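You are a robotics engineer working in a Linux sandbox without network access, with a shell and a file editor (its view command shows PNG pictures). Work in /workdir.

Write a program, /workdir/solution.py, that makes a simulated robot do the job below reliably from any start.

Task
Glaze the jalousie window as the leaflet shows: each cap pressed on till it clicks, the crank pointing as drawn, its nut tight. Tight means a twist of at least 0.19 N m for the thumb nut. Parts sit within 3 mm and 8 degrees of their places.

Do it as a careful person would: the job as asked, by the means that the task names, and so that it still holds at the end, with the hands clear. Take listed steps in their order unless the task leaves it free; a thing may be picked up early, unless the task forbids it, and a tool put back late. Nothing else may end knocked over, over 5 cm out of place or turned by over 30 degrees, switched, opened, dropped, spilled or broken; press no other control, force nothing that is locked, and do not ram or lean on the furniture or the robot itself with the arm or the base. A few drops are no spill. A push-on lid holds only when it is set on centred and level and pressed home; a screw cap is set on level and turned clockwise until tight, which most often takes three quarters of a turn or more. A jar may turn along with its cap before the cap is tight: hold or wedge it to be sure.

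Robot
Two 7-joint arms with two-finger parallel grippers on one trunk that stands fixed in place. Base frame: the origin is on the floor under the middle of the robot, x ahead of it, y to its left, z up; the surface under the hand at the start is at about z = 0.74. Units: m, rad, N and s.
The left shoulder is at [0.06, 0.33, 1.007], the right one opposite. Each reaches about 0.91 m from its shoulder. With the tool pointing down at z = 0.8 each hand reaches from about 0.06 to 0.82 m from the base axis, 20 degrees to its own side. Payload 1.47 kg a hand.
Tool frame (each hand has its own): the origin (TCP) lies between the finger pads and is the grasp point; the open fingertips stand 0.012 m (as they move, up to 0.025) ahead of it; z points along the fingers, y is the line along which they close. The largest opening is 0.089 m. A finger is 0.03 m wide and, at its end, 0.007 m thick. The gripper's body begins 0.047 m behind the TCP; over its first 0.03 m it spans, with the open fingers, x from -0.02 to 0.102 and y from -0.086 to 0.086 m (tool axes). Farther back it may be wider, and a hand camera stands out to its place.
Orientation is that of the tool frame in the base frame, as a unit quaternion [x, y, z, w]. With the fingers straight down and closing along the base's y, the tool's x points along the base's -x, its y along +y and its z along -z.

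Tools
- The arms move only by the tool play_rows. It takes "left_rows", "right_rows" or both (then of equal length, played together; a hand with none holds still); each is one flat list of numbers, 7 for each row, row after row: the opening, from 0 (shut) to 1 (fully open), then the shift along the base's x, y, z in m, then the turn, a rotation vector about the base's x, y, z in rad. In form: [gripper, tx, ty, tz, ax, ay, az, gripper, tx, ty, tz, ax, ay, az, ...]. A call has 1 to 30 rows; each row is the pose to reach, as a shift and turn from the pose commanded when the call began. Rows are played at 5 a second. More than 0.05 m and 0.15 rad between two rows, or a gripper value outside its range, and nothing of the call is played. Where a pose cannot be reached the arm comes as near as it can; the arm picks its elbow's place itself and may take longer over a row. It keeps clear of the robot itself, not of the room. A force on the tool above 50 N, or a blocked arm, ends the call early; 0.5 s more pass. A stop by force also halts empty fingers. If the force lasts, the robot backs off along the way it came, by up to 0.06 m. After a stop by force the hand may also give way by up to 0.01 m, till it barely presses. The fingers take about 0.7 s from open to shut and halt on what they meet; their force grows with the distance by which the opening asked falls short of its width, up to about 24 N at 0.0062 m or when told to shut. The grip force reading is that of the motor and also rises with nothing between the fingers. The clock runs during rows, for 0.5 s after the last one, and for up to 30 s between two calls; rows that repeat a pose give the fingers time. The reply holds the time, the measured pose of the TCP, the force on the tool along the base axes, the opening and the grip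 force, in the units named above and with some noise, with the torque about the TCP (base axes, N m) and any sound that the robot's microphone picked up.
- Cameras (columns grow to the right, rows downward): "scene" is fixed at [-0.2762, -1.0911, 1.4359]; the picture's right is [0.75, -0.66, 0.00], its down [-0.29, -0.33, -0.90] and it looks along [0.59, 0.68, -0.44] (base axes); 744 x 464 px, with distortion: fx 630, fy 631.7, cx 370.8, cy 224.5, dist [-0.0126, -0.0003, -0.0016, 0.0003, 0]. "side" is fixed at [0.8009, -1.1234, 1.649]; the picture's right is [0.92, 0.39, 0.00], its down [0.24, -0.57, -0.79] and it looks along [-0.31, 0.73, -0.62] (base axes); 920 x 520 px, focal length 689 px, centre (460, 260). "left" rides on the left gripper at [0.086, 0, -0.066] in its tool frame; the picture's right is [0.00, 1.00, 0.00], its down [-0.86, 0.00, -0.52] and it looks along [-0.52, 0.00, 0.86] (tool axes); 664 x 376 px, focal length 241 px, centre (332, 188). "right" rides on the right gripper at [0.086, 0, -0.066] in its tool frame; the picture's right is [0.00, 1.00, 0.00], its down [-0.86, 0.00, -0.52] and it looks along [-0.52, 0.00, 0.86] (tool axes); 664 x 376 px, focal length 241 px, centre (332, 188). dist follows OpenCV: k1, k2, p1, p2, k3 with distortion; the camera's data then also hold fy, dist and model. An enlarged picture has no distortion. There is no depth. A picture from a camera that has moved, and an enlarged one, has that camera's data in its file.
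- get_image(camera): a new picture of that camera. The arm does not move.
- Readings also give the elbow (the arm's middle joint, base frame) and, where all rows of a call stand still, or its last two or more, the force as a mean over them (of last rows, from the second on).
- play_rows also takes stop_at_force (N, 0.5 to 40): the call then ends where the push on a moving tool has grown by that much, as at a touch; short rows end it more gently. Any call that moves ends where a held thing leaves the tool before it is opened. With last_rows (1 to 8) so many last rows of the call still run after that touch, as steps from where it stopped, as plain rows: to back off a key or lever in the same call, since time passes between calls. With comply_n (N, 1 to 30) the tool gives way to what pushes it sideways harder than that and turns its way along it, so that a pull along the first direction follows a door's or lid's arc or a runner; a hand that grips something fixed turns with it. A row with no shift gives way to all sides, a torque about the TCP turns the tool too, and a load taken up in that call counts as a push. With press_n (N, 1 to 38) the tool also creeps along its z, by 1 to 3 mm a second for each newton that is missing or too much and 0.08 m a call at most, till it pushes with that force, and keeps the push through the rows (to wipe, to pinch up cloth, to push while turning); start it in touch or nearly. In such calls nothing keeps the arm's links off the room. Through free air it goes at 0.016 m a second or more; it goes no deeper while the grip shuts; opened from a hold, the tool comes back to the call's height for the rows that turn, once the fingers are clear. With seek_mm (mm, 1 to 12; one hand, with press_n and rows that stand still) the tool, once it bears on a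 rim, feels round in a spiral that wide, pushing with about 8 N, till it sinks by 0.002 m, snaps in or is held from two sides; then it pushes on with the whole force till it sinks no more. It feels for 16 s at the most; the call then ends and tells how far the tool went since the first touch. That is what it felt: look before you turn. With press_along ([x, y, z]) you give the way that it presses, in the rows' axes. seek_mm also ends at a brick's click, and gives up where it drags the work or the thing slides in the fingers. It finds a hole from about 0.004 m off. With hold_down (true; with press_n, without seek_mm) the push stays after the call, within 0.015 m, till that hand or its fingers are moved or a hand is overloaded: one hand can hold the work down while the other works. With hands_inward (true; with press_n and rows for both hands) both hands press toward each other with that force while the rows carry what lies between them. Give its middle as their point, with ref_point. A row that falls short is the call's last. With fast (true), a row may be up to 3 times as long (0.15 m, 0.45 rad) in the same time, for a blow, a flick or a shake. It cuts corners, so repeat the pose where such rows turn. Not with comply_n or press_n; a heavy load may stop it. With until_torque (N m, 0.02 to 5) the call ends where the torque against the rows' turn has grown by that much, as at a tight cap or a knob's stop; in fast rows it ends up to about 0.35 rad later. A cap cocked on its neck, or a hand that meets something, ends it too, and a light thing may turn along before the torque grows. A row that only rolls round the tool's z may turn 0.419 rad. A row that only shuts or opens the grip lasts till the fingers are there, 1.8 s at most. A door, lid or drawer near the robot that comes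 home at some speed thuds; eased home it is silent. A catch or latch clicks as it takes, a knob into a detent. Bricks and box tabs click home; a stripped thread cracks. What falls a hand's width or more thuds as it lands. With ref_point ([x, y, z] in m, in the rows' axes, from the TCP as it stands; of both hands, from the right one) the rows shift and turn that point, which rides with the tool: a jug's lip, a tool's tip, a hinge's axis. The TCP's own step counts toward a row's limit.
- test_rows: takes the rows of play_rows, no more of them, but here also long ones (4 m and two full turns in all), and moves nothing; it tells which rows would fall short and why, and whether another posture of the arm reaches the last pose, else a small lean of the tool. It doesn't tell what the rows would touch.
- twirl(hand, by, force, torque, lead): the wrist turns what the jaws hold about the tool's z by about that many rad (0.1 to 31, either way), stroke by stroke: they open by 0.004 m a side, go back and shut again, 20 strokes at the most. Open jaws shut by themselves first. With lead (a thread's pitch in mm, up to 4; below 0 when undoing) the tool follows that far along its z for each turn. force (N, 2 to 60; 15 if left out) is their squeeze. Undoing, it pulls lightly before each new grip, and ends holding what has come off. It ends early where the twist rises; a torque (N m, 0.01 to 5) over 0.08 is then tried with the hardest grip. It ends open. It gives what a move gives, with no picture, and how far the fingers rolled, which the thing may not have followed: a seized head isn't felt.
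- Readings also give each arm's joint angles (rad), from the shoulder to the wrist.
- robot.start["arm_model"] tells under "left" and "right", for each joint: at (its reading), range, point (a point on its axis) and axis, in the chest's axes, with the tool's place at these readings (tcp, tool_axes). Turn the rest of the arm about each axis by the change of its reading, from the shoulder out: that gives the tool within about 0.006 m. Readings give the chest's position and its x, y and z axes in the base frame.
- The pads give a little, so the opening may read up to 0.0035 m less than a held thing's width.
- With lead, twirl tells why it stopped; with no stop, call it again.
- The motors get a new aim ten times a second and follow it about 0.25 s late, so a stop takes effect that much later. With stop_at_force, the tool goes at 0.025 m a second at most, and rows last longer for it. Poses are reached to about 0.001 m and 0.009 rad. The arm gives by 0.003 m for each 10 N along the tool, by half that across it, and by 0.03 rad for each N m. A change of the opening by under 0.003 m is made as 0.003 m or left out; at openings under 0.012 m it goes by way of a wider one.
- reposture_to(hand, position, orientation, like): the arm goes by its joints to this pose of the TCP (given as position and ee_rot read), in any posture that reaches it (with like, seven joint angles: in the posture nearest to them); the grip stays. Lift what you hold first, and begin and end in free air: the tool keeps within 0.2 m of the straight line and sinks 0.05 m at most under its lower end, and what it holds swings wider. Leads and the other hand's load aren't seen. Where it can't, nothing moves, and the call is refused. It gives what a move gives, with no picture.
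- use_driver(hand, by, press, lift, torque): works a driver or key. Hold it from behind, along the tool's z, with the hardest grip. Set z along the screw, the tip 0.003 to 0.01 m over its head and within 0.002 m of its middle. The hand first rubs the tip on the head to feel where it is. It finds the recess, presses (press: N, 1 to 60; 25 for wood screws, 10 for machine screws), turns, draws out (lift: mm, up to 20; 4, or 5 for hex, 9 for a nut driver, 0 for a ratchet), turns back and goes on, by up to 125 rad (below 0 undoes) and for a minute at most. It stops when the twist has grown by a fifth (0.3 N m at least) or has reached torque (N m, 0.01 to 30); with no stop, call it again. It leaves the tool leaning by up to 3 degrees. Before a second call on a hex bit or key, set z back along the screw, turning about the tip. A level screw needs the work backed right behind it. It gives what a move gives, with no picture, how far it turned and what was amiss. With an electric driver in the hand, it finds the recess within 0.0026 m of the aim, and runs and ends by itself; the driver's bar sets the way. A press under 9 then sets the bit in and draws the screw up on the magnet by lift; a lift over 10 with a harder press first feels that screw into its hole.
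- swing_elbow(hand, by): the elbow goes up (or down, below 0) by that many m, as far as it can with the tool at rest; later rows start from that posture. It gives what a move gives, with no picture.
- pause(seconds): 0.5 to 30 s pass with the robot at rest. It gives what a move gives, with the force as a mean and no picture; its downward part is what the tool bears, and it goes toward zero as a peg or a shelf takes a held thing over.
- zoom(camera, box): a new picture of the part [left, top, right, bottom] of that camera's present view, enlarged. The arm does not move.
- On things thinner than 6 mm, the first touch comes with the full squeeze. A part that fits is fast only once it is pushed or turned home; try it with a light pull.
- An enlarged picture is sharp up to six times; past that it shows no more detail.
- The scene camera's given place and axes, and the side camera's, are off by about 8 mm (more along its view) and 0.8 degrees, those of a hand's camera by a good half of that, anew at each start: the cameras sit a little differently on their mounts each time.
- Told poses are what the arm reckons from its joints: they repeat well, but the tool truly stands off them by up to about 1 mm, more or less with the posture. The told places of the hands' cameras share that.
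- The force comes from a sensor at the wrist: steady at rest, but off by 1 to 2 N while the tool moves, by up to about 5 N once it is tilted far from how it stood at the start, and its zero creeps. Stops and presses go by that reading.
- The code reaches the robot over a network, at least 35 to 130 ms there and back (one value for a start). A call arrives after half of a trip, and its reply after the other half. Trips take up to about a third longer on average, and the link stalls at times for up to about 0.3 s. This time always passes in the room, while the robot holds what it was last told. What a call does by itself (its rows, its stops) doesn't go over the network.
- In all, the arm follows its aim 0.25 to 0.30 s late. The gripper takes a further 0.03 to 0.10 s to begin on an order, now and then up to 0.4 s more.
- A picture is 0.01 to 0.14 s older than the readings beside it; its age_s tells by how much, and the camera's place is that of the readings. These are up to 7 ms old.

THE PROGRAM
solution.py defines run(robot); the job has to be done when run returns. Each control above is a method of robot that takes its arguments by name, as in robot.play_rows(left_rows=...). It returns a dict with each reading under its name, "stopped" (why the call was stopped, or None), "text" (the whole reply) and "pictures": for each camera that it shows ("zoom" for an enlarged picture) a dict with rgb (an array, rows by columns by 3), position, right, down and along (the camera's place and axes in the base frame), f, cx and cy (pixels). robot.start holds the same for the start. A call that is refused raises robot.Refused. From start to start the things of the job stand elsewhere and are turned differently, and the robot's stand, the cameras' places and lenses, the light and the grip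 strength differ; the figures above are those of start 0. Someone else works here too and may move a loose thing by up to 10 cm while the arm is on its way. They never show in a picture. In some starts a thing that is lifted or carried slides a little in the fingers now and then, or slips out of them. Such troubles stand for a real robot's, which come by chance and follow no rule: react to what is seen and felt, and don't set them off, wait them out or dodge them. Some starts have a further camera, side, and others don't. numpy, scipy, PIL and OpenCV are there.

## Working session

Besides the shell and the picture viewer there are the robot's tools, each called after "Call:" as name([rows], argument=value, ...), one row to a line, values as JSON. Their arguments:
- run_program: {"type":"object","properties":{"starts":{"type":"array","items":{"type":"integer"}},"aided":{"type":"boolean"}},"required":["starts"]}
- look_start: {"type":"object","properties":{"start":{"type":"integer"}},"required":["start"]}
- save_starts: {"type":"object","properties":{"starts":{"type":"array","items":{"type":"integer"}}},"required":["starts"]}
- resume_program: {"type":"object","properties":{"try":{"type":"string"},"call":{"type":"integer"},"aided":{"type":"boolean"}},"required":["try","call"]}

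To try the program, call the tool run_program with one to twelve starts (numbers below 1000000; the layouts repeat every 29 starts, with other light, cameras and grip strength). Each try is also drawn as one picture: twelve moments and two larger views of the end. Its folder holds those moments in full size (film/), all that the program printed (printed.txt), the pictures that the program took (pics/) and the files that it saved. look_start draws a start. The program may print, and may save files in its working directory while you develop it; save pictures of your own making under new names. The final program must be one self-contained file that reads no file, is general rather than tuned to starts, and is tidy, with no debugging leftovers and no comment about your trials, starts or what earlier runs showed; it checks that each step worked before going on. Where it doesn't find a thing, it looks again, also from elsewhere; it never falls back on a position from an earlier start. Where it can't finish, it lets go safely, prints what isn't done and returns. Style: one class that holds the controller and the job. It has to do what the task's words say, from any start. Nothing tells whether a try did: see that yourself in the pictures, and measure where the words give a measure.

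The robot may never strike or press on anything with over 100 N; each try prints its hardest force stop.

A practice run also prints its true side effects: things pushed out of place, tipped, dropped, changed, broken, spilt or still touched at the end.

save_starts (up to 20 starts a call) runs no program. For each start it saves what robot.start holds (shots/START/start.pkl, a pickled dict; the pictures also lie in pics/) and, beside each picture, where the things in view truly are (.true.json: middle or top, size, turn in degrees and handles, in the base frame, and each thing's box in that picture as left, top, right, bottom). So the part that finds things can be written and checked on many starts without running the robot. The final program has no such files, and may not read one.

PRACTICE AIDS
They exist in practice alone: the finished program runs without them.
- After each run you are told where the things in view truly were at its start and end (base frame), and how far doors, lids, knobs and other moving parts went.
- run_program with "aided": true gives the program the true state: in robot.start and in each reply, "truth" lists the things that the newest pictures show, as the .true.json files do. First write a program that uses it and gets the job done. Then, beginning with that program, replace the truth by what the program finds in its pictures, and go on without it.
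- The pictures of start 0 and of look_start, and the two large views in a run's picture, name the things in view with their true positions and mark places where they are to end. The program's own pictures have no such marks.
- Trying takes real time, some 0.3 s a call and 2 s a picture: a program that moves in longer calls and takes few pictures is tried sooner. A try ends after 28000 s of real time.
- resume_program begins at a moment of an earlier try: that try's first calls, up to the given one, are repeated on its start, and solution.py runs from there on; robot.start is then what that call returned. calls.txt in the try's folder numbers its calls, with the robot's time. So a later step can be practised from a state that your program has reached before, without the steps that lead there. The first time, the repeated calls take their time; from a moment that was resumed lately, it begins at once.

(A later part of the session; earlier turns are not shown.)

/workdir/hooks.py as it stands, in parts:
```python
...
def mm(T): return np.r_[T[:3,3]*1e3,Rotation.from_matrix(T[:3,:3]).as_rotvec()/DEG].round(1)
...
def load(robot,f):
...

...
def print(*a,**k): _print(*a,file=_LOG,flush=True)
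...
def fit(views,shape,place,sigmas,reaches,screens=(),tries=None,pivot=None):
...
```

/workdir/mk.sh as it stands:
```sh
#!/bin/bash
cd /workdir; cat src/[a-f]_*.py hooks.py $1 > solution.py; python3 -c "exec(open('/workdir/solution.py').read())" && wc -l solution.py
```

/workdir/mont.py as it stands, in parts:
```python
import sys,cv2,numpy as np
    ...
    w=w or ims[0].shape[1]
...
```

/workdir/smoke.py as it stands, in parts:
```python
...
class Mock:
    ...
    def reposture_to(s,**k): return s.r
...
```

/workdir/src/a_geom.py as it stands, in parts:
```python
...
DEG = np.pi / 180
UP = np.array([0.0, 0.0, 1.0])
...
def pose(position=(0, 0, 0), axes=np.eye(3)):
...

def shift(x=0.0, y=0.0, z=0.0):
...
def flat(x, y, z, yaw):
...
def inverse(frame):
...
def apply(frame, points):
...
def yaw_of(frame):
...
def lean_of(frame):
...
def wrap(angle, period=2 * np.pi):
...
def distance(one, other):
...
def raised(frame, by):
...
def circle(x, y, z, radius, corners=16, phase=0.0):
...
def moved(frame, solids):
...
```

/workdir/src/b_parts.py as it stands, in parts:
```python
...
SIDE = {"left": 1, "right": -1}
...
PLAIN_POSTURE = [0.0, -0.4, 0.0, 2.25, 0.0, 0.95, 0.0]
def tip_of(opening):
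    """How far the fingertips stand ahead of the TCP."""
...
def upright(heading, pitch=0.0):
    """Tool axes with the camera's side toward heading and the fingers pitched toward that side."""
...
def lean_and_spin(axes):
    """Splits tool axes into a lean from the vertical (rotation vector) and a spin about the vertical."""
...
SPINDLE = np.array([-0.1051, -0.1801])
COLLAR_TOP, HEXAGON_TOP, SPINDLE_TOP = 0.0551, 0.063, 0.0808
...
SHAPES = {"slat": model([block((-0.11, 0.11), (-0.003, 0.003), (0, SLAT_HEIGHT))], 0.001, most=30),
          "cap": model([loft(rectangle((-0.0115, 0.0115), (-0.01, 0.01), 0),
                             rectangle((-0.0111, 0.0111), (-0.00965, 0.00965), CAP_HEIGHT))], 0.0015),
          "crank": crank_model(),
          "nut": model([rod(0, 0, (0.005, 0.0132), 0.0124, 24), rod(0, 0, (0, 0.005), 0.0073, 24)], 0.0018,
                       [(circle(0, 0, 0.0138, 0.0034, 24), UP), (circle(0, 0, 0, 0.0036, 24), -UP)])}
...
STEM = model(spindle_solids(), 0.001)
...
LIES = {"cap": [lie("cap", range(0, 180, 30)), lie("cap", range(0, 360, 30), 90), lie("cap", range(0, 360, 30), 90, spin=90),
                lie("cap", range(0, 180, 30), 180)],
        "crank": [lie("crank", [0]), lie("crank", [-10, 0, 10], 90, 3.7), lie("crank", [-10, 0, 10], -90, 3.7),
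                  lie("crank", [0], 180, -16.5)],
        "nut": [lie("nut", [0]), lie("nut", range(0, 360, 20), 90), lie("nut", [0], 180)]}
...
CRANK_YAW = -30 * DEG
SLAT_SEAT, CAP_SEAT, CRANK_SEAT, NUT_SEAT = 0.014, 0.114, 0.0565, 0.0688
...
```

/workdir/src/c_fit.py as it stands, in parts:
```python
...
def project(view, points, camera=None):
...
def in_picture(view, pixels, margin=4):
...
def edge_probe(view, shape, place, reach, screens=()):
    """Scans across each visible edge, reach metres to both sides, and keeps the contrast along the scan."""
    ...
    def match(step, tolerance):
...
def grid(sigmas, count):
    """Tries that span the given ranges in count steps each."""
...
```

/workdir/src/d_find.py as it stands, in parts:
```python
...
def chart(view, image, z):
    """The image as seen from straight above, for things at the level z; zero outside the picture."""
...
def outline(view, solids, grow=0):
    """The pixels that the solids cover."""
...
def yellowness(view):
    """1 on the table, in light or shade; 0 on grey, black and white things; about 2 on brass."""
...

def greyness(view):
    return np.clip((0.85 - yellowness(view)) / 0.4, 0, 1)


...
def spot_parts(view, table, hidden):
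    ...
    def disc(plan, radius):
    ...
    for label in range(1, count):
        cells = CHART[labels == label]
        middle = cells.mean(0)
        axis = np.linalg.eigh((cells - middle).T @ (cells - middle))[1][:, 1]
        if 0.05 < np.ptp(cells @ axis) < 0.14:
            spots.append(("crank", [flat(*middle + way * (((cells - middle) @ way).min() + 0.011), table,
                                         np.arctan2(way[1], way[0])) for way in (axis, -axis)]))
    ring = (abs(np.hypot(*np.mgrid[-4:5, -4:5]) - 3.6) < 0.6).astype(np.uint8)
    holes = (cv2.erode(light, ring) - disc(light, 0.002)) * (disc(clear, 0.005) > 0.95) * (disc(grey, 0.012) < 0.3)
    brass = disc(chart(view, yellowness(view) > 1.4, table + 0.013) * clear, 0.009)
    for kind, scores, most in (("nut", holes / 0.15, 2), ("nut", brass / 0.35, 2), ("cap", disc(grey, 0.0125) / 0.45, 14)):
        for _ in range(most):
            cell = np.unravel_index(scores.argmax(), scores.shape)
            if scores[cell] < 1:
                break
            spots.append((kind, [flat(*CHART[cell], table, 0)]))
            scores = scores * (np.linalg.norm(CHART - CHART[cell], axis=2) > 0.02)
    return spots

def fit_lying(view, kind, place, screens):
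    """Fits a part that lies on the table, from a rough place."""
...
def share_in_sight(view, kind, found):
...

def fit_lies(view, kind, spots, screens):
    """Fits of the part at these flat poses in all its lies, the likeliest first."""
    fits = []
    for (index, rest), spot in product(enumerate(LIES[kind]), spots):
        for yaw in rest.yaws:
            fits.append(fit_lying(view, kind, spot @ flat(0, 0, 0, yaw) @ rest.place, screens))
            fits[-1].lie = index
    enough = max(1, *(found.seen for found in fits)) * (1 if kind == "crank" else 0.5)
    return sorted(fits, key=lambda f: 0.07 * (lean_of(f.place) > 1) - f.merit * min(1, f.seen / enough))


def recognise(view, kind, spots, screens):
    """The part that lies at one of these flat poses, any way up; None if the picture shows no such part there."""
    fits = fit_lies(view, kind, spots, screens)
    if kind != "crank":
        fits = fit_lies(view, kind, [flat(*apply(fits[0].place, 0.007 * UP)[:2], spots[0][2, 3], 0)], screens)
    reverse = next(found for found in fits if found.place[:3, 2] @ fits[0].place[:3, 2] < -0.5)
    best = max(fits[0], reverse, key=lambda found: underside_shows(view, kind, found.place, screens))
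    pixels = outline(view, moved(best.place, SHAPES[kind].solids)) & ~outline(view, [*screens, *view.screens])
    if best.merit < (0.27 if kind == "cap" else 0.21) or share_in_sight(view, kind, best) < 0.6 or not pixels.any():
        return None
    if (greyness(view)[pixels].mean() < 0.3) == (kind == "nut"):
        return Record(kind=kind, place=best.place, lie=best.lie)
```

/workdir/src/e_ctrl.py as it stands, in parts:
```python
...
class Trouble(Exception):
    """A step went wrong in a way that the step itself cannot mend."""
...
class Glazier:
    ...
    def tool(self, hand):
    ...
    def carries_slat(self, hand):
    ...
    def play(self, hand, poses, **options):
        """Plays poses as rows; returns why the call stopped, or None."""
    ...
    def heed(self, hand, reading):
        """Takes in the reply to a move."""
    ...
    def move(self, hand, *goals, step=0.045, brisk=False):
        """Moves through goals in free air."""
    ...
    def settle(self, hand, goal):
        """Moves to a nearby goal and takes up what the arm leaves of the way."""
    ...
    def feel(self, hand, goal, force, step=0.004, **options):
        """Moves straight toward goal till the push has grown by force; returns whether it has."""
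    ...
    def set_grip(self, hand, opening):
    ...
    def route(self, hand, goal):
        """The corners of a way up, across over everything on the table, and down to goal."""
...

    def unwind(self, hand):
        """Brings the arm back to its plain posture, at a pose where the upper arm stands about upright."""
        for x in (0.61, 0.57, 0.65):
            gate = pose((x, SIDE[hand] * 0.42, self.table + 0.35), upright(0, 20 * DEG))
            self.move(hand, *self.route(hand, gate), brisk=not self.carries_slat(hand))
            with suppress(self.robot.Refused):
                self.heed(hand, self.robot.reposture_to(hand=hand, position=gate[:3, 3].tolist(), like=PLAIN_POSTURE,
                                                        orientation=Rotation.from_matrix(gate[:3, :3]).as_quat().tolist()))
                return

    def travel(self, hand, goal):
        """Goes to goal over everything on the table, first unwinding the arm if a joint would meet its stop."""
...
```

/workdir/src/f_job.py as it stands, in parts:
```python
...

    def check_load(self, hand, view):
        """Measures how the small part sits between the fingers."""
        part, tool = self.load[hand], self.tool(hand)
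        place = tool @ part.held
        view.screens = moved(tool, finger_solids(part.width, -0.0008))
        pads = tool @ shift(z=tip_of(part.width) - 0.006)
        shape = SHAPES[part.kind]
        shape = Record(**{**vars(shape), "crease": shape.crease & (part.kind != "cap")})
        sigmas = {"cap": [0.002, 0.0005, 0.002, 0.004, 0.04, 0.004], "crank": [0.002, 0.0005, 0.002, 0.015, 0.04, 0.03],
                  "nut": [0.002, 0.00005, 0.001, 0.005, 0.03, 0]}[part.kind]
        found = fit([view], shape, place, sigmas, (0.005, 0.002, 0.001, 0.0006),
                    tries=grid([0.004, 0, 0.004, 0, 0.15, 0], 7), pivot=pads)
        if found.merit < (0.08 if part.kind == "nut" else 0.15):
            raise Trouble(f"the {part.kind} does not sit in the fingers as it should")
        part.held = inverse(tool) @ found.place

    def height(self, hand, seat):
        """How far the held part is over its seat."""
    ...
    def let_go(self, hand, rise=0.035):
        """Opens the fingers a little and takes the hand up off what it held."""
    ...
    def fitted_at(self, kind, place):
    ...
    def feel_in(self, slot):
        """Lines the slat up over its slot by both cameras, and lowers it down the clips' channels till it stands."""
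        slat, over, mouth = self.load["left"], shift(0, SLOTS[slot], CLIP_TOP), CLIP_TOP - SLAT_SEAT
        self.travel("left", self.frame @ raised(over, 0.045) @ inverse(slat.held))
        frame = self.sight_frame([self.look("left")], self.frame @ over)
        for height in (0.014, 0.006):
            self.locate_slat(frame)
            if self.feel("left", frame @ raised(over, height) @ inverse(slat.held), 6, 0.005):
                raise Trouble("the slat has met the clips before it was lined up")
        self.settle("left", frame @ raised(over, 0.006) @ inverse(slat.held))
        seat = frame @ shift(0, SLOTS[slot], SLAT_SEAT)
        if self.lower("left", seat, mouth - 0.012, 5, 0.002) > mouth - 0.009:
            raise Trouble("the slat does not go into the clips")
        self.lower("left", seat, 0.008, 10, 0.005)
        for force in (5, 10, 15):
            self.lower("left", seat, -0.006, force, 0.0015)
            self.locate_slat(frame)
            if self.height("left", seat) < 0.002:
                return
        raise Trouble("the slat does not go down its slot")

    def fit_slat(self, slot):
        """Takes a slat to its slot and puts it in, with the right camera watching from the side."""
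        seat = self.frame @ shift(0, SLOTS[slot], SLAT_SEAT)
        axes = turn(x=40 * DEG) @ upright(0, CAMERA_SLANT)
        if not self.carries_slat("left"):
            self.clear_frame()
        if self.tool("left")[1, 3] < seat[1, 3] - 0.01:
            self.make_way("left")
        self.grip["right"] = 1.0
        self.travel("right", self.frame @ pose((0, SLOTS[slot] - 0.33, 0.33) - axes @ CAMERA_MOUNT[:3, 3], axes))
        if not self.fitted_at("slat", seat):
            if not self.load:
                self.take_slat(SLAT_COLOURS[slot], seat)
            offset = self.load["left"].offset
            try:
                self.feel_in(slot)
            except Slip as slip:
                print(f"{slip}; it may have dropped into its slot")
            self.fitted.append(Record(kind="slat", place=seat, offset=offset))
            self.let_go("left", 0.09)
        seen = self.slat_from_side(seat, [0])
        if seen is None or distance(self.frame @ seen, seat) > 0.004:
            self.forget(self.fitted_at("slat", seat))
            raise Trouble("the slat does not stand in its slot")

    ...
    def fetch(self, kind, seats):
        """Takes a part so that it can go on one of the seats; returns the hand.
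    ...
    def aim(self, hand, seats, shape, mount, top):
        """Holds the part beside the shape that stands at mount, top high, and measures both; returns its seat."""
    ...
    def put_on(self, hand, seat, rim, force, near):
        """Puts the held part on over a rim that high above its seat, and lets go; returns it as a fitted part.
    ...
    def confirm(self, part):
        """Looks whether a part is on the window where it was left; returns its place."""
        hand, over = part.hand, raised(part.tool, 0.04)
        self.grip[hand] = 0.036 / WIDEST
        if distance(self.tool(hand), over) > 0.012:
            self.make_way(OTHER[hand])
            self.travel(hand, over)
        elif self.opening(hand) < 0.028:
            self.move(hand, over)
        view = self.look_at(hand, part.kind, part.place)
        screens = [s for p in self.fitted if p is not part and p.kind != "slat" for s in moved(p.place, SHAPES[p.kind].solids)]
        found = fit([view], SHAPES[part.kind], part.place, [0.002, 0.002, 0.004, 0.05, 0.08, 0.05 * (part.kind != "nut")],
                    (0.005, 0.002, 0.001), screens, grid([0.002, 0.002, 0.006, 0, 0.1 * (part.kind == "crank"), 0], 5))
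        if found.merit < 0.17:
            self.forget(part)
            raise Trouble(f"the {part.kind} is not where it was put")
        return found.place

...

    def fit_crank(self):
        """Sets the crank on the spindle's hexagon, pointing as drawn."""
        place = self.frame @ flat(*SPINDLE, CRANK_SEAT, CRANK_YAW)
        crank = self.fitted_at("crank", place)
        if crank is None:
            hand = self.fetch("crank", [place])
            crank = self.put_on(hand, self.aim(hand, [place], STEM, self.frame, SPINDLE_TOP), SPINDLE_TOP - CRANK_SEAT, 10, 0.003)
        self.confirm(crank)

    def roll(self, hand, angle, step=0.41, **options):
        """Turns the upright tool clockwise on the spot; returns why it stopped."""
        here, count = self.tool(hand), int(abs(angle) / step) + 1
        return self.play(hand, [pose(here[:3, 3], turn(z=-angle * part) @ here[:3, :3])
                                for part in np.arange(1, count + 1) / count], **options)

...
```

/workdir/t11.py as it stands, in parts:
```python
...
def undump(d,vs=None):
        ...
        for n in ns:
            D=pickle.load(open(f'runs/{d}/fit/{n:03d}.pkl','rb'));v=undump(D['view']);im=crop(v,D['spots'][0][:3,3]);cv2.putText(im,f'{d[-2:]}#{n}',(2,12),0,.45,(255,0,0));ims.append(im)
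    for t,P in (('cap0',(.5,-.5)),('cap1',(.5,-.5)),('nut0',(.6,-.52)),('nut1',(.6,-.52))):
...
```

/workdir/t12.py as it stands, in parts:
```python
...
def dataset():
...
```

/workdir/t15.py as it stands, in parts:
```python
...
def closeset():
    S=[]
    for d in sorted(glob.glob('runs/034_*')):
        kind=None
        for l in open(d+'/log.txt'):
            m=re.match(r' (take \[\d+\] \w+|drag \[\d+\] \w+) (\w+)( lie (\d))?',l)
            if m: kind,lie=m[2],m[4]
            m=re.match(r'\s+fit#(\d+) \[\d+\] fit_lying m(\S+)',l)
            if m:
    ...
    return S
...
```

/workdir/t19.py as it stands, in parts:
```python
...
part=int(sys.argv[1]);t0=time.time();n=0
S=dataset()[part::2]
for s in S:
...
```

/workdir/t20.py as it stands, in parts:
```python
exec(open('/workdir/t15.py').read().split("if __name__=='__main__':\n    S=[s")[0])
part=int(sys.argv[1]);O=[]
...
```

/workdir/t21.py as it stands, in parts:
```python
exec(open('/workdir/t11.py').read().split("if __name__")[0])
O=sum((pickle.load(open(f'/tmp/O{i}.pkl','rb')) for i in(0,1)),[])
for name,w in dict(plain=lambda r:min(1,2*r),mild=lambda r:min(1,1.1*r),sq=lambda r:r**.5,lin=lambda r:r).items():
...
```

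```bash
cd /workdir; grep -h REPOSTURE runs/036_*/log.txt | awk '{print $3,$4,$5}' | tr -d '[,' | awk '{printf "%s/%s/%s  ", $1,$2,$3}'; echo; grep -h -i -e refus -e 'no posture' -e 'nothing moves' runs/034_*/log.txt | sort | uniq -c | cut -c1-400; grep -h 'test:' runs/036_*/log.txt | cut -c1-260 | head -8; cat e12.py; grep -n "def unwind" -A12 old/src_0340/e_ctrl.py; grep -n reposture -B6 -A3 old/src_0340/e_ctrl.py; ls runs | tail -14; tail -n +1 runs/035*/log.txt | cut -c1-250 | head -40
```

```text
0.986/-0.012/-1.162  1.333/0.03/-1.534  -2.227/0.002/2.044  -0.436/-0.002/0.253  -1.815/0.012/1.637  -0.361/-0.005/0.178  -0.07/-0.005/-0.113  0.005/-0.007/-0.19  -1.841/0.005/1.662  -0.421/-0.005/0.236  -0.377/-0.005/0.192  -0.374/-0.005/0.188  -0.363/-0.003/0.178  -0.456/-0.005/0.269  -0.026/-0.003/-0.157  2.175/0.01/-2.361  -0.072/-0.002/-0.113  -2.384/0.01/2.204  -2.283/0.019/2.107  -2.187/0.009/2.007  -2.185/0.016/2.007  
   [261] test: right hand would fall short: row 9, 10, 11 (row 9: joint 1 at its end (1 is at the shoulder); short by 0.053 m and 0.105 rad; another posture of the arm reaches the last pose)
   [343] test: right hand would fall short: row 1, 2, 3, 4, 5 (row 1: joint 1 at its end (1 is at the shoulder); short by 0.023 m and 0.262 rad; another posture of the arm reaches the last pose)
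   [328] test: right hand would fall short: row 9, 10, 11, 12 (row 9: joint 1 at its end (1 is at the shoulder); short by 0.038 m and 0.0 rad; another posture of the arm reaches the last pose)
@guarded
def run(robot):
    import glob
    g=load(robot,'/workdir/runs/034_start40/slat_4.pkl');g.grip['right']=0;g.load['right']=Record(kind='cap',width=.02)
    print(robot.start['arm_model']['right']['range'] if 'arm_model' in robot.start else '')
    print(g.reading['right_joint angles'],mm(g.tool('right')))
    for x,y,z in((.5,-.42,.33),(.56,-.42,.33),(.62,-.42,.33),(.62,-.42,.4)):
        gate=pose((x,y,g.table+z),upright(0,20*DEG));g.move('right',gate);print(x,g.reading['right_joint angles'])
        try:
            g.reading=g.robot.reposture_to(hand='right',position=gate[:3,3].tolist(),like=PLAIN_POSTURE,orientation=Rotation.from_matrix(gate[:3,:3]).as_quat().tolist());print(g.reading['text'][:300]);break
        except robot.Refused as e: print(e)
146-    def travel(self, hand, goal):
147-        """Goes to goal over everything on the table, first unwinding the arm if a joint would meet its stop."""
148-        trial = self.robot.test_rows(**self.rows(hand, self.rows_to(hand, self.route(hand, goal), 0.1, 0.4)[:30]))
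149-        if "every row is in reach" not in trial["text"] or abs(np.take(self.reading[hand + "_joint angles"], (0, 2))).max() > 2.4:
150-            gate = pose((0.5, SIDE[hand] * 0.42, self.table + 0.33), upright(0, 20 * DEG))
151-            self.move(hand, *self.route(hand, gate), brisk=not self.carries_slat(hand))
152:            self.heed(hand, self.robot.reposture_to(hand=hand, position=gate[:3, 3].tolist(), like=PLAIN_POSTURE,
153-                                                    orientation=Rotation.from_matrix(gate[:3, :3]).as_quat().tolist()))
154-        self.move(hand, *self.route(hand, goal), brisk=not self.carries_slat(hand))
155-
034_start37
034_start40
034_start41
034_start43
035_start40
036_start29
036_start30
036_start31
036_start32
036_start33
036_start34
036_start36
036_start39
036_start40
[[-3.05433, 3.05433], [-2.02458, 2.05949], [-3.05433, 3.05433], [-0.05236, 3.15905], [-3.05433, 3.05433], [-1.65806, 3.10669], [-3.05433, 3.05433]]
[-2.571, 0.478, 2.468, 2.21, -0.311, 0.983, 0.042] [ 500.7 -420.5 1069.3 -177.1    0.7  -30.9]
0.5 [-2.573, 0.487, 2.475, 2.218, -0.325, 0.977, 0.042]
it found no way there; nothing moved
0.56 [-2.47, 0.246, 2.346, 2.042, -0.162, 0.934, -0.065]
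it found no way there; nothing moved
0.62 [-2.395, -0.059, 2.187, 1.822, 0.15, 0.946, -0.267]
   [4] REPOSTURE [-0.209, 0.031, 0.03, 1.827, 0.075, 0.937, -0.213]
t: 465.7
left_position: [0.3607, 0.519, 1.0694]
left_ee_rot: [0.985, 0.002, 0.174, -0.001]
left_force: [0.0, 0.3, 0.3]
left_ft_torque: [-0.01, 0.03, 0.01]
left_grip_width: 0.0199
left_grasp_force: 0.1
left_joint angles: [0.079, -0.812, -0.55, 2.417, -0.29, 1.127, -0.302]
left_elbow: [-0.119, 0.3711,
```

```bash
cd /workdir; ls runs/035_start40; head -3 runs/035_start40/calls.txt; tail -4 runs/035_start40/calls.txt; grep -n repos runs/036_start40/calls.txt | cut -c1-150; grep -n repos runs/034_start40/calls.txt | cut -c1-150| head -20
cat > e12.py <<'E'
@guarded
def run(robot):
    g=load(robot,'/workdir/runs/036_start40/clearing_the_frame.pkl');g.grip['right']=1
    print(g.reading['right_joint angles'],mm(g.tool('right')))
    gate=pose((.61,-.42,g.table+.35),upright(0,20*DEG));g.move('right',gate);print(g.reading['right_joint angles'])
    for x in (.48,.52,.55):
        gate=pose((x,-.42,g.table+.35),upright(0,20*DEG))
        try:
            g.reading=g.robot.reposture_to(hand='right',position=gate[:3,3].tolist(),like=PLAIN_POSTURE,orientation=Rotation.from_matrix(gate[:3,:3]).as_quat().tolist());print(x,g.reading['t']);break
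        except robot.Refused as e: print(x,e)
E
./mk.sh e12.py
```

```text
calls.txt
film
film.png
log.txt
printed.txt
solution.py
1 0.1 s test_rows
2 3.3 s play_rows
3 4.3 s play_rows
341 458.6 s play_rows
342 460.4 s play_rows
343 461.6 s play_rows
344 465.7 s reposture_to
65:65 72.8 s reposture_to
74:74 88.6 s reposture_to
167:167 235.2 s reposture_to
176:176 257.2 s reposture_to
188:188 276.6 s reposture_to
201:201 300.9 s reposture_to
65:65 65.8 s reposture_to
142:142 190.3 s reposture_to
1824 solution.py
```

Call:
resume_program(try="036_start40", call=166)

```text
start 40: the program ran to its end; ended at 236 s after 2 calls; force stops 0; side effects: none; picture: runs/037_start40/film.png
truly, at the start (base frame, m): green slat middle [0.735, 0.32, 0.798], turned -64.0 degrees; green slat middle [0.771, 0.248, 0.798], turned -64.0 degrees; frosted slat middle [0.717, 0.355, 0.798], turned -64.0 degrees; frosted slat middle [0.753, 0.284, 0.798], turned -64.0 degrees; window crank middle [0.568, -0.039, 0.757], turned 50.0 degrees; clip cap middle [0.723, -0.354, 0.748], turned -137.0 degrees; clip cap middle [0.643, -0.093, 0.748], turned -113.0 degrees; clip cap middle [0.484, -0.298, 0.748], turned 179.0 degrees; clip cap middle [0.773, -0.243, 0.748], turned -110.0 degrees; clip cap middle [0.811, -0.102, 0.748], turned -21.0 degrees; clip cap middle [0.664, -0.587, 0.748], turned 180.0 degrees; clip cap middle [0.693, -0.226, 0.748], turned -163.0 degrees; clip cap middle [0.641, -0.291, 0.748], turned 78.0 degrees; thumb nut middle [0.49, -0.513, 0.747], turned 95.0 degrees
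truly, at the end (base frame, m): green slat middle [0.735, 0.32, 0.798], turned -64.0 degrees; green slat middle [0.771, 0.248, 0.798], turned -64.0 degrees; frosted slat middle [0.717, 0.355, 0.798], turned -64.0 degrees; frosted slat middle [0.753, 0.284, 0.798], turned -64.0 degrees; window crank middle [0.551, -0.357, 0.757], turned -30.0 degrees; clip cap middle [0.723, -0.354, 0.748], turned -137.0 degrees; clip cap middle [0.581, -0.317, 0.748], turned 0.0 degrees; clip cap middle [0.484, -0.298, 0.748], turned 179.0 degrees; clip cap middle [0.773, -0.243, 0.748], turned -110.0 degrees; clip cap middle [0.481, -0.376, 0.748], turned -30.0 degrees; clip cap middle [0.664, -0.587, 0.748], turned 180.0 degrees; clip cap middle [0.622, -0.356, 0.748], turned -60.0 degrees; clip cap middle [0.641, -0.291, 0.748], turned 78.0 degrees; thumb nut middle [0.49, -0.513, 0.747], turned 95.0 degrees
real 150
```

Call:
resume_program(try="035_start40", call=343)

```text
start 40: the program ran to its end; ended at 466 s after 2 calls; force stops 0; side effects: none; picture: runs/038_start40/film.png
truly, at the start (base frame, m): green slat middle [0.735, 0.32, 0.798], turned -64.0 degrees; green slat middle [0.771, 0.248, 0.798], turned -64.0 degrees; frosted slat middle [0.717, 0.355, 0.798], turned -64.0 degrees; frosted slat middle [0.753, 0.284, 0.798], turned -64.0 degrees; window crank middle [0.568, -0.039, 0.757], turned 50.0 degrees; clip cap middle [0.723, -0.354, 0.748], turned -137.0 degrees; clip cap middle [0.643, -0.093, 0.748], turned -113.0 degrees; clip cap middle [0.484, -0.298, 0.748], turned 179.0 degrees; clip cap middle [0.773, -0.243, 0.748], turned -110.0 degrees; clip cap middle [0.811, -0.102, 0.748], turned -21.0 degrees; clip cap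 middle [0.664, -0.587, 0.748], turned 180.0 degrees; clip cap middle [0.693, -0.226, 0.748], turned -163.0 degrees; clip cap middle [0.641, -0.291, 0.748], turned 78.0 degrees; thumb nut middle [0.49, -0.513, 0.747], turned 95.0 degrees
truly, at the end (base frame, m): green slat middle [0.616, 0.021, 0.804], turned -90.0 degrees; green slat middle [0.615, 0.11, 0.804], turned -90.0 degrees; frosted slat middle [0.616, -0.158, 0.804], turned -90.0 degrees; frosted slat middle [0.615, -0.068, 0.804], turned -90.0 degrees; window crank middle [0.552, -0.357, 0.757], turned -30.0 degrees; clip cap middle [0.72, -0.338, 0.748], turned -128.0 degrees; clip cap middle [0.619, -0.419, 0.748], turned -92.0 degrees; clip cap middle [0.484, -0.298, 0.748], turned 179.0 degrees; clip cap middle [0.791, -0.277, 0.748], turned -111.0 degrees; clip cap middle [0.481, -0.378, 0.748], turned 4.0 degrees; clip cap middle [0.664, -0.587, 0.748], turned 180.0 degrees; clip cap middle [0.642, -0.356, 0.748], turned 120.0 degrees; clip cap middle [0.641, -0.291, 0.748], turned 78.0 degrees; thumb nut middle [0.49, -0.513, 0.747], turned 95.0 degrees
real 6
```

```bash
cd /workdir; cat runs/037*/log.txt runs/038*/log.txt | cut -c1-200
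```

```text
[-2.168, 0.01, 1.991, 1.812, 0.063, 0.99, -0.206] [ 610.5 -418.5 1089.4 -177.1   -0.2  -31.5]
[-2.168, 0.012, 1.988, 1.813, 0.063, 0.988, -0.209]
   [2] REPOSTURE [-0.01, -0.445, -0.194, 2.227, -0.019, 1.011, -0.195]
0.48 236.0
[-2.389, -0.065, 2.18, 1.813, 0.155, 0.955, -0.271] [ 620.7 -420.6 1070.  -176.9   -0.2  -31.1]
   [1] t=462.1 play_rows {'fast': False}   ['heard: thud']
[-2.351, 0.005, 2.171, 1.812, 0.061, 0.991, -0.197]
   [2] REPOSTURE [-0.016, -0.445, -0.188, 2.227, -0.023, 1.009, -0.188]
0.48 465.7
```

```bash
cd /workdir; python3 - <<'E'
p='src/e_ctrl.py';s=open(p).read()
old=s[s.index('    def unwind'):s.index('    def travel(self')]
s=s.replace(old,'''    def unwind(self, hand):
        """Brings the arm back to its plain posture, by way of a pose at which the upper arm stands upright."""
        y, z, axes = SIDE[hand] * 0.42, self.table + 0.35, upright(0, 20 * DEG)
        self.move(hand, *self.route(hand, pose((0.61, y, z), axes)), brisk=not self.carries_slat(hand))
        for x in (0.48, 0.53, 0.57):
            with suppress(self.robot.Refused):
                self.heed(hand, self.robot.reposture_to(hand=hand, position=[x, y, float(z)], like=PLAIN_POSTURE,
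                                                        orientation=Rotation.from_matrix(axes).as_quat().tolist()))
                return

''')
open(p,'w').write(s)
E
rm -f v/a.png; grep -h 'part#' runs/036_*/log.txt | awk '{print $2,$3,$4=="" ? "":($3=="lie"?$4:"")}' | sort | uniq -c; grep 'part#.* lie [1-3]' runs/036_*/log.txt | cut -c1-110; grep 'part#.* none' runs/036_*/log.txt | cut -c1-110;  python3 mont.py v/a.png 3 440 $(grep 'part#.* \(lie [1-3]\|none\)' runs/036_*/log.txt | awk -F'[:#]' '{split($3,a," "); sub("log.txt","",$1); printf "%sfit/%03d.jpg ", $1, a[1]}')
```

```text
    173 cap lie 0
      2 cap lie 2
      6 cap none 
     25 crank lie 0
      1 crank none 
     23 nut lie 0
      1 nut none 
runs/036_start29/log.txt:   part#165 cap lie 2 [ 463.5 -380.1  751.3] yaw 174 1.7s
runs/036_start40/log.txt:   part#34 cap lie 2 [ 484.9 -293.3  750.5] yaw -0 3.8s
runs/036_start30/log.txt:   part#37 crank none [ 271.  -486.3] 0.5s
runs/036_start33/log.txt:   part#169 nut none [ 454. -216.] 1.4s
runs/036_start33/log.txt:   part#176 cap none [ 450. -228.] 1.8s
runs/036_start33/log.txt:   part#179 cap none [ 448. -226.] 1.8s
runs/036_start36/log.txt:   part#30 cap none [ 616. -228.] 3.2s
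runs/036_start36/log.txt:   part#138 cap none [ 618. -228.] 1.8s
runs/036_start39/log.txt:   part#22 cap none [ 416. -382.] 1.8s
runs/036_start39/log.txt:   part#48 cap none [ 416. -382.] 1.5s
```

View /workdir/v/a.png

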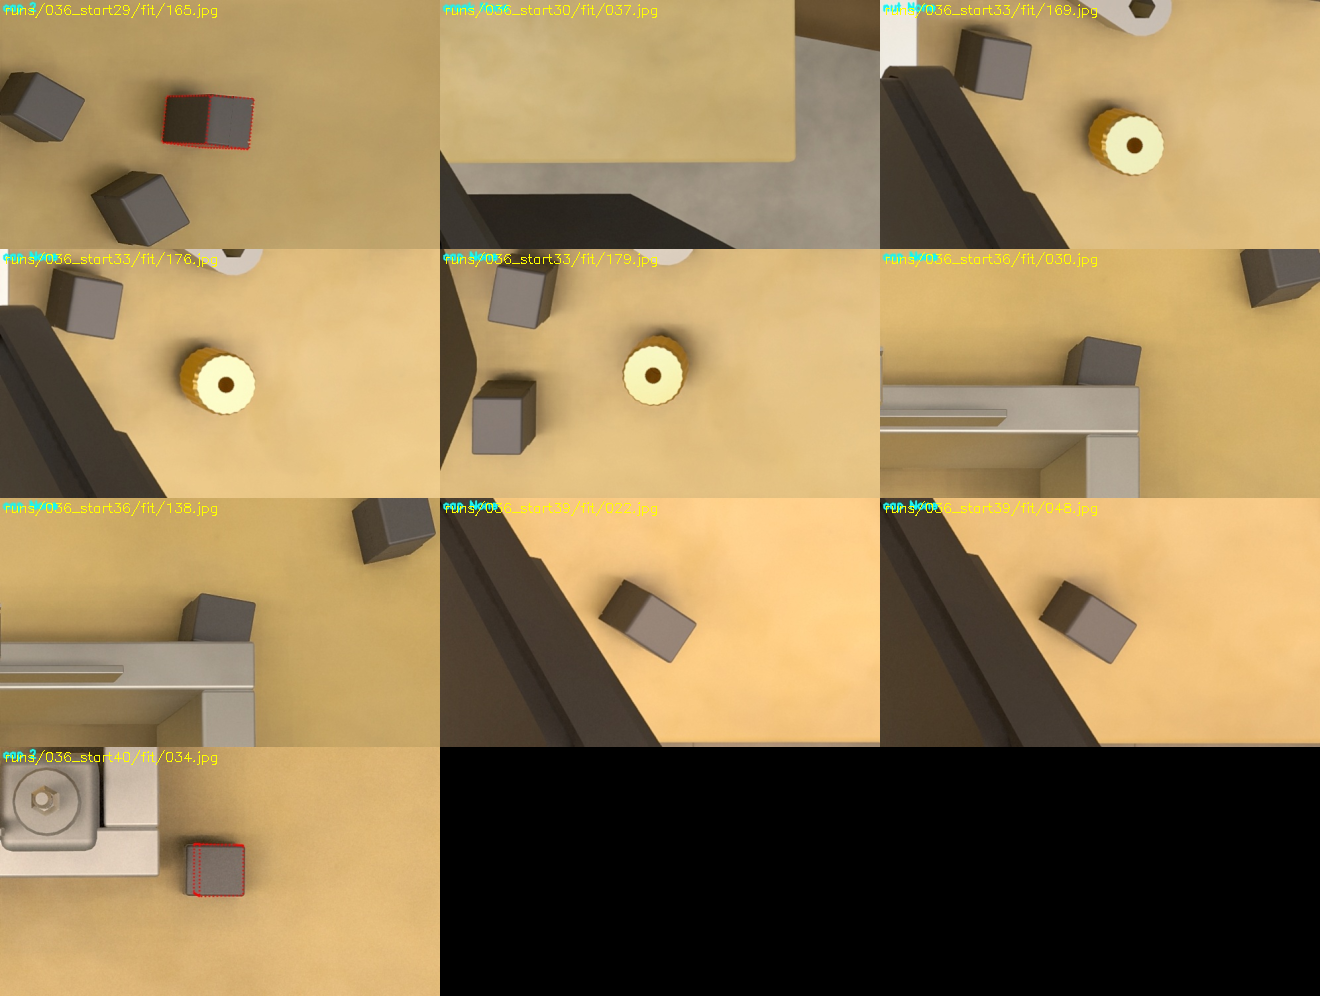

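```bash
cd /workdir; cat > t25.py <<'E'
exec(open('/workdir/t11.py').read().split("if __name__")[0])
def get(r,n):
    D=pickle.load(open(f'runs/{r}/fit/{n:03d}.pkl','rb'));return Record(**{**D,'view':undump(D['view'],D['vscreens'])})
if __name__=='__main__':
  for r,n in(('036_start40',34),('036_start39',22),('036_start33',169),('036_start36',30)):
    s=get(r,n);F=fit_lies(s.view,s.kind,s.spots,s.screens);G=fit_lies(s.view,s.kind,[flat(*apply(F[0].place,0.007*UP)[:2],s.spots[0][2,3],0)],s.screens)
    print(r,n,s.spots[0][:2,3]*1e3)
    for A in F,G: print('  ',[(k,round(float(b.merit),2),b.seen,(b.place[:2,3]*1e3).round().tolist()) for k in range(len(LIES[s.kind])) for b in [max((f for f in A if f.lie==k),key=lambda f:f.merit)]],share_in_sight(s.view,s.kind,A[0]))
  for d in sorted(glob.glob('runs/03[46]_*')):
    out=[]
    for l in open(d+'/log.txt'):
        m=re.match(r'\s+part#(\d+) (nut|crank) (lie 0 \[ *(\S+) +(\S+)|none)',l)
        if m and (m[4] or m[1]=='169'):
            s=get(d[5:],int(m[1]));P=np.array([float(m[4]),float(m[5]),752])/1e3 if m[4] else np.array([.45,-.2274,.753])
            u,v=np.round(project(s.view,P+circle(0,0,0,.0085))).astype(int).T;k=in_picture(s.view,np.c_[u,v]);u,v=u[k],v[k]
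            out.append((m[2],np.median(s.view.rgb[v,u],0).astype(int).tolist(),round(float(np.median(yellowness(s.view)[v,u])),2)))
    print(d[5:],min((o for o in out if o[0]=='nut'),key=lambda o:o[2]),max((o for o in out if o[0]=='crank'),key=lambda o:o[1][0]),max((o[2] for o in out if o[0]=='crank')))
E
python3 t25.py
```

```text
036_start40 34 [ 484. -300.]
   [(0, 0.34, 119, [484.0, -300.0]), (1, 0.34, 119, [477.0, -300.0]), (2, 0.43, 119, [477.0, -300.0]), (3, 0.38, 95, [485.0, -300.0])] 1.0
   [(0, 0.36, 119, [484.0, -301.0]), (1, 0.35, 119, [478.0, -300.0]), (2, 0.46, 121, [485.0, -293.0]), (3, 0.39, 95, [485.0, -300.0])] 1.0
036_start39 22 [ 416. -382.]
   [(0, 0.55, 61, [415.0, -378.0]), (1, 0.48, 51, [411.0, -380.0]), (2, 0.44, 63, [420.0, -369.0]), (3, 0.56, 60, [415.0, -377.0])] 0.49586776859504134
   [(0, 0.56, 61, [415.0, -378.0]), (1, 0.51, 51, [420.0, -365.0]), (2, 0.44, 63, [420.0, -369.0]), (3, 0.56, 60, [415.0, -377.0])] 0.49586776859504134
036_start33 169 [ 454. -216.]
   [(0, 0.24, 106, [452.0, -223.0]), (1, 0.21, 126, [446.0, -216.0]), (2, 0.14, 136, [452.0, -223.0])] 1.0
   [(0, 0.38, 106, [449.0, -228.0]), (1, 0.26, 124, [462.0, -229.0]), (2, 0.13, 136, [452.0, -223.0])] 1.0
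036_start36 30 [ 616. -228.]
   [(0, 0.63, 61, [615.0, -228.0]), (1, 0.39, 72, [623.0, -228.0]), (2, 0.34, 58, [611.0, -230.0]), (3, 0.57, 61, [615.0, -227.0])] 0.5126050420168067
   [(0, 0.63, 61, [615.0, -228.0]), (1, 0.39, 72, [623.0, -228.0]), (2, 0.36, 58, [614.0, -214.0]), (3, 0.57, 61, [615.0, -227.0])] 0.5126050420168067
034_start33 ('nut', [147, 104, 32], 1.66) ('crank', [178, 165, 151], 0.2) 0.23
034_start35 ('nut', [114, 76, 21], 1.63) ('crank', [162, 144, 128], 0.27) 0.27
034_start37 ('nut', [254, 194, 74], 1.38) ('crank', [170, 152, 134], 0.27) 0.3
034_start40 ('nut', [254, 216, 96], 1.1) ('crank', [196, 172, 148], 0.31) 0.31
034_start41 ('nut', [194, 149, 51], 1.62) ('crank', [113, 108, 102], 0.12) 0.12
034_start43 ('nut', [208, 148, 47], 1.66) ('crank', [93, 83, 71], 0.27) 0.27
036_start29 ('nut', [124, 95, 37], 1.32) ('crank', [204, 191, 171], 0.22) 0.23
036_start30 ('nut', [255, 248, 150], 0.74) ('crank', [128, 122, 110], 0.18) 0.2
036_start31 ('nut', [119, 81, 23], 1.62) ('crank', [130, 118, 103], 0.26) 0.28
036_start32 ('nut', [168, 121, 41], 1.56) ('crank', [166, 153, 139], 0.2) 0.27
036_start33 ('nut', [234, 233, 168], 0.42) ('crank', [196, 181, 166], 0.2) 0.23
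036_start34 ('nut', [137, 98, 32], 1.61) ('crank', [134, 122, 110], 0.22) 0.24
036_start36 ('nut', [190, 138, 44], 1.61) ('crank', [99, 91, 79], 0.24) 0.24
036_start39 ('nut', [159, 106, 32], 1.54) ('crank', [195, 168, 145], 0.32) 0.32
036_start40 ('nut', [255, 215, 95], 1.12) ('crank', [204, 181, 159], 0.29) 0.31
```

```bash
cd /workdir; cat > t26.py <<'E'
exec(open('/workdir/t15.py').read().split("if __name__=='__main__':\n    S=[s")[0])
exec(open('/workdir/t25.py').read().split("if __name__=='__main__':\n  for")[0].split('\n',1)[1])
O={n:(lab,G) for i in(0,1) for n,k,lab,F,G in pickle.load(open(f'/tmp/O{i}.pkl','rb'))}
S=[s for s in dataset() if s.kind=='cap' and s.name in O]
for s in S: s.label,G=O[s.name];s.G=[Record(**f) for f in G]
for r,n,lab in(('036_start40',34,'0'),('036_start29',165,'s')):
    s=get(r,n);s.name=f'{r}#{n}';s.label=lab;F=fit_lies(s.view,s.kind,s.spots,s.screens);s.G=fit_lies(s.view,s.kind,[flat(*apply(F[0].place,0.007*UP)[:2],s.spots[0][2,3],0)],s.screens);S.append(s)
def loose(s,f,tol,pw=1):
    p=edge_probe(s.view,SHAPES['cap'],f.place,.003,s.screens)
    if p is None: return 0
    return (p.strength**pw/(1+(p.offsets/np.maximum(tol*p.scale[:,None],.6))**2)**2).max(1).mean()
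def region(s,f):
    v=s.view
    if not hasattr(s,'dark'):
        r=cv2.GaussianBlur(v.rgb[...,0].astype(np.float32),(0,0),1);s.dark=np.maximum(greyness(v),0);s.free=~outline(v,[*s.screens,*v.screens])
    m=outline(v,moved(f.place,SHAPES['cap'].solids));sc=v.f/apply(inverse(v.camera),f.place[:3,3])[2]
    ring=outline(v,moved(f.place,SHAPES['cap'].solids),int(.003*sc))&~m&s.free
    return s.dark[ring].mean() if ring.any() else 0
for name,fn in dict(plain=lambda s,f:f.merit,t5=lambda s,f:loose(s,f,.0005),t8=lambda s,f:loose(s,f,.0008),t12=lambda s,f:loose(s,f,.0012),t8p=lambda s,f:loose(s,f,.0008,2),reg=lambda s,f:f.merit-region(s,f),reg8=lambda s,f:loose(s,f,.0008)-region(s,f)).items():
    D={'0':[],'s':[],'u':[]}
    for s in S:
        sc=lambda c:max(fn(s,f) for f in sorted((f for f in s.G if c(f)),key=lambda f:-f.merit)[:4])
        D[s.label].append((round(float(sc(lambda f:lean_of(f.place)>1)-sc(lambda f:lean_of(f.place)<1)),2),s.name))
    print(name,'upright',sorted(D['0']+D['u'])[-4:],'side',sorted(D['s'])[:4],flush=True)
E
python3 t26.py
```

```text
plain upright [(0.02, '37#65'), (0.02, '40#34'), (0.03, '37#90'), (0.08, '036_start40#34')] side [(0.08, 'cap0_2'), (0.14, '036_start29#165'), (0.14, '43#31'), (0.14, 'cap0_3')]
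t5 upright [(-0.06, '35#26'), (-0.06, '35#57'), (-0.05, '40#34'), (-0.01, '036_start40#34')] side [(0.15, '036_start29#165'), (0.2, '43#148'), (0.2, '43#31'), (0.21, '40#49')]
t8 upright [(-0.08, '35#26'), (-0.08, '35#57'), (-0.07, 'cap1_0'), (-0.04, '036_start40#34')] side [(0.16, '036_start29#165'), (0.2, '43#148'), (0.21, '33#161'), (0.21, '37#261')]
t12 upright [(-0.07, 'cap1_2'), (-0.07, 'cap1_3'), (-0.06, '40#55'), (-0.05, 'cap1_0')] side [(0.15, '036_start29#165'), (0.18, '33#161'), (0.18, '43#148'), (0.2, '33#172')]
t8p upright [(-0.06, '41#29'), (-0.05, '35#57'), (-0.05, '40#55'), (-0.02, '036_start40#34')] side [(0.15, '036_start29#165'), (0.17, '33#161'), (0.19, '40#49'), (0.19, '43#148')]
reg upright [(-0.02, '37#28'), (-0.02, '43#21'), (-0.01, '33#29'), (-0.0, '37#90')] side [(0.12, 'cap0_2'), (0.14, '43#31'), (0.16, '40#49'), (0.17, '036_start29#165')]
reg8 upright [(-0.11, '41#53'), (-0.1, '33#29'), (-0.08, '35#26'), (-0.08, '35#57')] side [(0.19, '036_start29#165'), (0.2, '33#161'), (0.21, '37#261'), (0.21, '43#31')]
```

```bash
cd /workdir; python3 - <<'E'
p='src/d_find.py';s=open(p).read()
old=s[s.index('def fit_lies'):s.index('def recognise')]
s=s.replace(old,'''def support(view, kind, place, screens):
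    """Like a fit's merit, but lenient toward bevels, so that it falls only by the edges that are missing."""
    probe = edge_probe(view, SHAPES[kind], place, 0.003, screens)
    if probe is None:
        return 0.0
    return (probe.strength / (1 + (probe.offsets / np.maximum(0.0008 * probe.scale[:, None], 0.6)) ** 2) ** 2).max(1).mean()


def fit_lies(view, kind, spots, screens):
    """Fits of the part at these flat poses in all its lies, the likeliest first."""
    fits = [Record(lie=index, **vars(fit_lying(view, kind, spot @ flat(0, 0, 0, yaw) @ rest.place, screens)))
            for (index, rest), spot in product(enumerate(LIES[kind]), spots) for yaw in rest.yaws]
    enough = max(1, *(found.seen for found in fits)) * (1 if kind == "crank" else 0.5)
    return sorted(fits, key=lambda f: 0.06 * (lean_of(f.place) > 1) - support(view, kind, f.place, screens) * min(1, f.seen / enough))


''')
s=s.replace('''    if (greyness(view)[pixels].mean() < 0.3) == (kind == "nut"):
''','''    if greyness(view, glare=True)[pixels].mean() < 0.3 if kind == "nut" else greyness(view)[pixels].mean() > 0.3:
''')
s=s.replace('''def greyness(view):
    return np.clip((0.85 - yellowness(view)) / 0.4, 0, 1)
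''','''def greyness(view, glare=False):
    """From 0 to 1; with glare, what is bright enough to be washed-out brass does not count as grey."""
    return np.clip((0.85 - yellowness(view)) / 0.4, 0, 1) * (view.rgb[..., 0] < 222 if glare else 1)
''')
s=s.replace('''(disc(clear, 0.005) > 0.95) * (disc(grey, 0.012) < 0.3)
''','''(disc(clear, 0.005) > 0.95)
    holes *= disc(chart(view, greyness(view, glare=True), table + 0.013) * clear, 0.012) < 0.3
''')
open(p,'w').write(s)

p='src/f_job.py';s=open(p).read()
old=s[s.index('        pads = tool @ shift(z=tip_of(part.width) - 0.006)'):s.index('        if found.merit < (0.08 if')]
s=s.replace(old,'''        pads = flat(*apply(tool, (0, 0, tip_of(part.width) - 0.006)), lean_and_spin(tool[:3, :3])[1])
        shape = SHAPES[part.kind]
        shape = Record(**{**vars(shape), "crease": shape.crease & (part.kind != "cap")})
        sigmas = {"cap": [0.002, 0.0005, 0.002, 0.004, 0.04, 0.004], "crank": [0.002, 0.0005, 0.002, 0.015, 0.04, 0.06],
                  "nut": [0.002, 0.00005, 0.001, 0.005, 0.03, 0]}[part.kind]
        found = fit([view], shape, place, sigmas, (0.005, 0.002, 0.001, 0.0006),
                    tries=grid([0.004, 0, 0.004, 0, 0.15, 0.09 * (part.kind == "crank")], 7), pivot=pads)
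''')
s=s.replace('''            if self.height("left", seat) < 0.002:''','''            if self.height("left", seat) < 0.004:''')
s=s.replace('''distance(self.frame @ seen, seat) > 0.004:''','''distance(self.frame @ seen, seat) > 0.005:''')
old=s[s.index('        found = fit([view], SHAPES[part.kind], part.place, [0.002, 0.002, 0.004'):s.index('        if found.merit < 0.17:')]
s=s.replace(old,'''        swing = 0.12 * (part.kind == "crank")
        found = fit([view], SHAPES[part.kind], part.place, [0.002, 0.002, 0.004, 0.05, 0.08, 0.08 * (part.kind != "nut")],
                    (0.005, 0.002, 0.001), screens, grid([0.002, 0.002, 0.006, 0, swing, swing], 5))
''')
old=s[s.index('    def fit_crank'):s.index('    def roll(')]
s=s.replace(old,'''    def turn_crank(self, crank, seen, yaw):
        """Grips the crank on the spindle, where it was seen, and turns it to this yaw within its play."""
        hand, held = crank.hand, inverse(crank.tool) @ crank.place
        start, crank.place = (flat(*crank.place[:3, 3], angle) for angle in (yaw_of(seen), yaw))
        crank.tool = crank.place @ inverse(held)
        self.settle(hand, raised(start, 0.03) @ inverse(held))
        if not self.feel(hand, start @ inverse(held), 5):
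            self.set_grip(hand, 0)
            self.feel(hand, crank.tool, 8, until_torque=0.2)
        self.let_go(hand)

    def fit_crank(self):
        """Sets the crank on the spindle's hexagon, pointing as drawn."""
        place = self.frame @ flat(*SPINDLE, CRANK_SEAT, CRANK_YAW)
        crank = self.fitted_at("crank", place)
        if crank is None:
            hand = self.fetch("crank", [place])
            crank = self.put_on(hand, self.aim(hand, [place], STEM, self.frame, SPINDLE_TOP), SPINDLE_TOP - CRANK_SEAT, 10, 0.003)
        seen = self.confirm(crank)
        if abs(wrap(yaw_of(seen) - yaw_of(place))) > 2.5 * DEG:
            self.turn_crank(crank, seen, yaw_of(place))
            raise Trouble("the crank did not point as drawn")

''')
open(p,'w').write(s)
E
sed -i 's/^S=dataset()\[part::2\]/S=dataset()[part::2]/; s/if lab!=s.label or lab in .su. or s.kind==.crank.:/if lab!=s.label:/' t19.py
(OMP_NUM_THREADS=1 python3 t19.py 0 > /tmp/a0 &  OMP_NUM_THREADS=1 python3 t19.py 1 > /tmp/a1; wait); cat /tmp/a0 /tmp/a1
cat > t27.py <<'E'
exec(open('/workdir/t25.py').read().split("if __name__=='__main__':\n  for")[0])
for r,n in(('036_start40',34),('036_start29',165),('036_start33',169)):
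    s=get(r,n);x=recognise(s.view,s.kind,s.spots,s.screens);print(r,n,x and x.lie)
# check_load and confirm again
for d in sorted(glob.glob('runs/03[46]_*')):
    t=open(d+'/log.txt').read()
    if '== the_crank' not in t: continue
    t=t[t.index('== near_cap_4'):t.index('== the_crank')];out=[]
    for who in('check_load','confirm'):
        n=int(re.findall(r'fit#(\d+) \[\d+\] '+who,t)[-1]);D=pickle.load(open(f'{d}/fit/{n:03d}.pkl','rb'));v=undump(D['views'][0],D['vscreens'][0])
        if who=='confirm': f=fit([v],SHAPES['crank'],D['place'],[.002,.002,.004,.05,.08,.08],(.005,.002,.001),D['screens'],grid([.002,.002,.006,0,.12,.12],5))
        else: f=fit([v],SHAPES['crank'],D['place'],[.002,.0005,.002,.015,.04,.06],(.005,.002,.001,.0006),tries=grid([.004,0,.004,0,.15,.09],7),pivot=flat(*D['pivot'][:3,3],lean_and_spin(v.tool[:3,:3])[1]))
        out.append(f"{who} m{f.merit:.2f} yaw {wrap(yaw_of(f.place)-yaw_of(D['place']))/DEG:.1f} (was {wrap(yaw_of(D['found'])-yaw_of(D['place']))/DEG:.1f}) d {(f.place-D['found'])[:3,3]*1e3}")
    print(d[-2:],*out)
E
python3 t27.py
```

```text
!! 40#55 cap ? -> u (3, array([-0., -0., -1.])) []
98 1.8138876350558535
!! 37#141 cap ? -> 0 (0, array([0., 0., 1.])) []
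97 1.8267215846740092
036_start40 34 0
036_start29 165 2
036_start33 169 0Traceback (most recent call last):
  File "/workdir/t27.py", line 10, in <module>
    n=int(re.findall(r'fit#(\d+) \[\d+\] '+who,t)[-1]);D=pickle.load(open(f'{d}/fit/{n:03d}.pkl','rb'));v=undump(D['views'][0],D['vscreens'][0])
          ~~~~~~~~~~~~~~~~~~~~~~~~~~~~~~~~~~~~~~~^^^^
IndexError: list index out of range
```

```bash
cd /workdir; sed -i "s/if '== the_crank' not in t: continue/if 'is glazed' not in t: continue/" t27.py; python3 t27.py | tail -13
```

```text
35 check_load m0.42 yaw -0.8 (was -0.8) d [-0.    0.05  0.05] confirm m0.27 yaw -0.3 (was -0.3) d [ 0.    0.   -0.01]
37 check_load m0.37 yaw -0.5 (was -0.5) d [-0.01  0.03  0.02] confirm m0.26 yaw 0.2 (was 0.2) d [ 0.01 -0.01 -0.03]
41 check_load m0.38 yaw -0.5 (was -0.5) d [0.01 0.04 0.02] confirm m0.25 yaw -0.0 (was -0.0) d [0.   0.   0.01]
43 check_load m0.56 yaw 0.3 (was 0.3) d [-0.01 -0.01 -0.  ] confirm m0.37 yaw 0.0 (was 0.0) d [-0.    0.01  0.01]
29 check_load m0.58 yaw -0.2 (was -0.2) d [ 0. -0.  0.] confirm m0.68 yaw -0.0 (was -0.0) d [ 0. -0. -0.]
30 check_load m0.46 yaw -0.4 (was -0.4) d [ 0.02  0.01 -0.02] confirm m0.29 yaw -0.0 (was -0.0) d [-0. -0.  0.]
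31 check_load m0.46 yaw -0.8 (was -0.8) d [0.01 0.03 0.01] confirm m0.30 yaw -0.0 (was -0.0) d [-0.01  0.    0.02]
32 check_load m0.34 yaw 0.1 (was 0.1) d [ 0.01 -0.01 -0.01] confirm m0.25 yaw -0.0 (was -0.0) d [ 0.01 -0.   -0.01]
33 check_load m0.56 yaw -0.5 (was -0.4) d [-0.01 -0.   -0.01] confirm m0.49 yaw -0.1 (was -0.1) d [ 0.  0. -0.]
34 check_load m0.56 yaw -0.3 (was -0.3) d [0.   0.01 0.  ] confirm m0.40 yaw -0.0 (was -0.0) d [-0.01  0.    0.02]
36 check_load m0.51 yaw 0.8 (was 0.8) d [-0.01 -0.03 -0.01] confirm m0.32 yaw 0.0 (was 0.0) d [-0.    0.    0.01]
39 check_load m0.40 yaw -0.4 (was -0.4) d [-0.    0.02  0.  ] confirm m0.30 yaw -0.0 (was -0.0) d [ 0.   -0.01 -0.  ]
40 check_load m0.41 yaw 5.6 (was 0.1) d [-0.06  0.03  0.09] confirm m0.32 yaw 5.3 (was 0.6) d [0.07 0.05 1.04]
```

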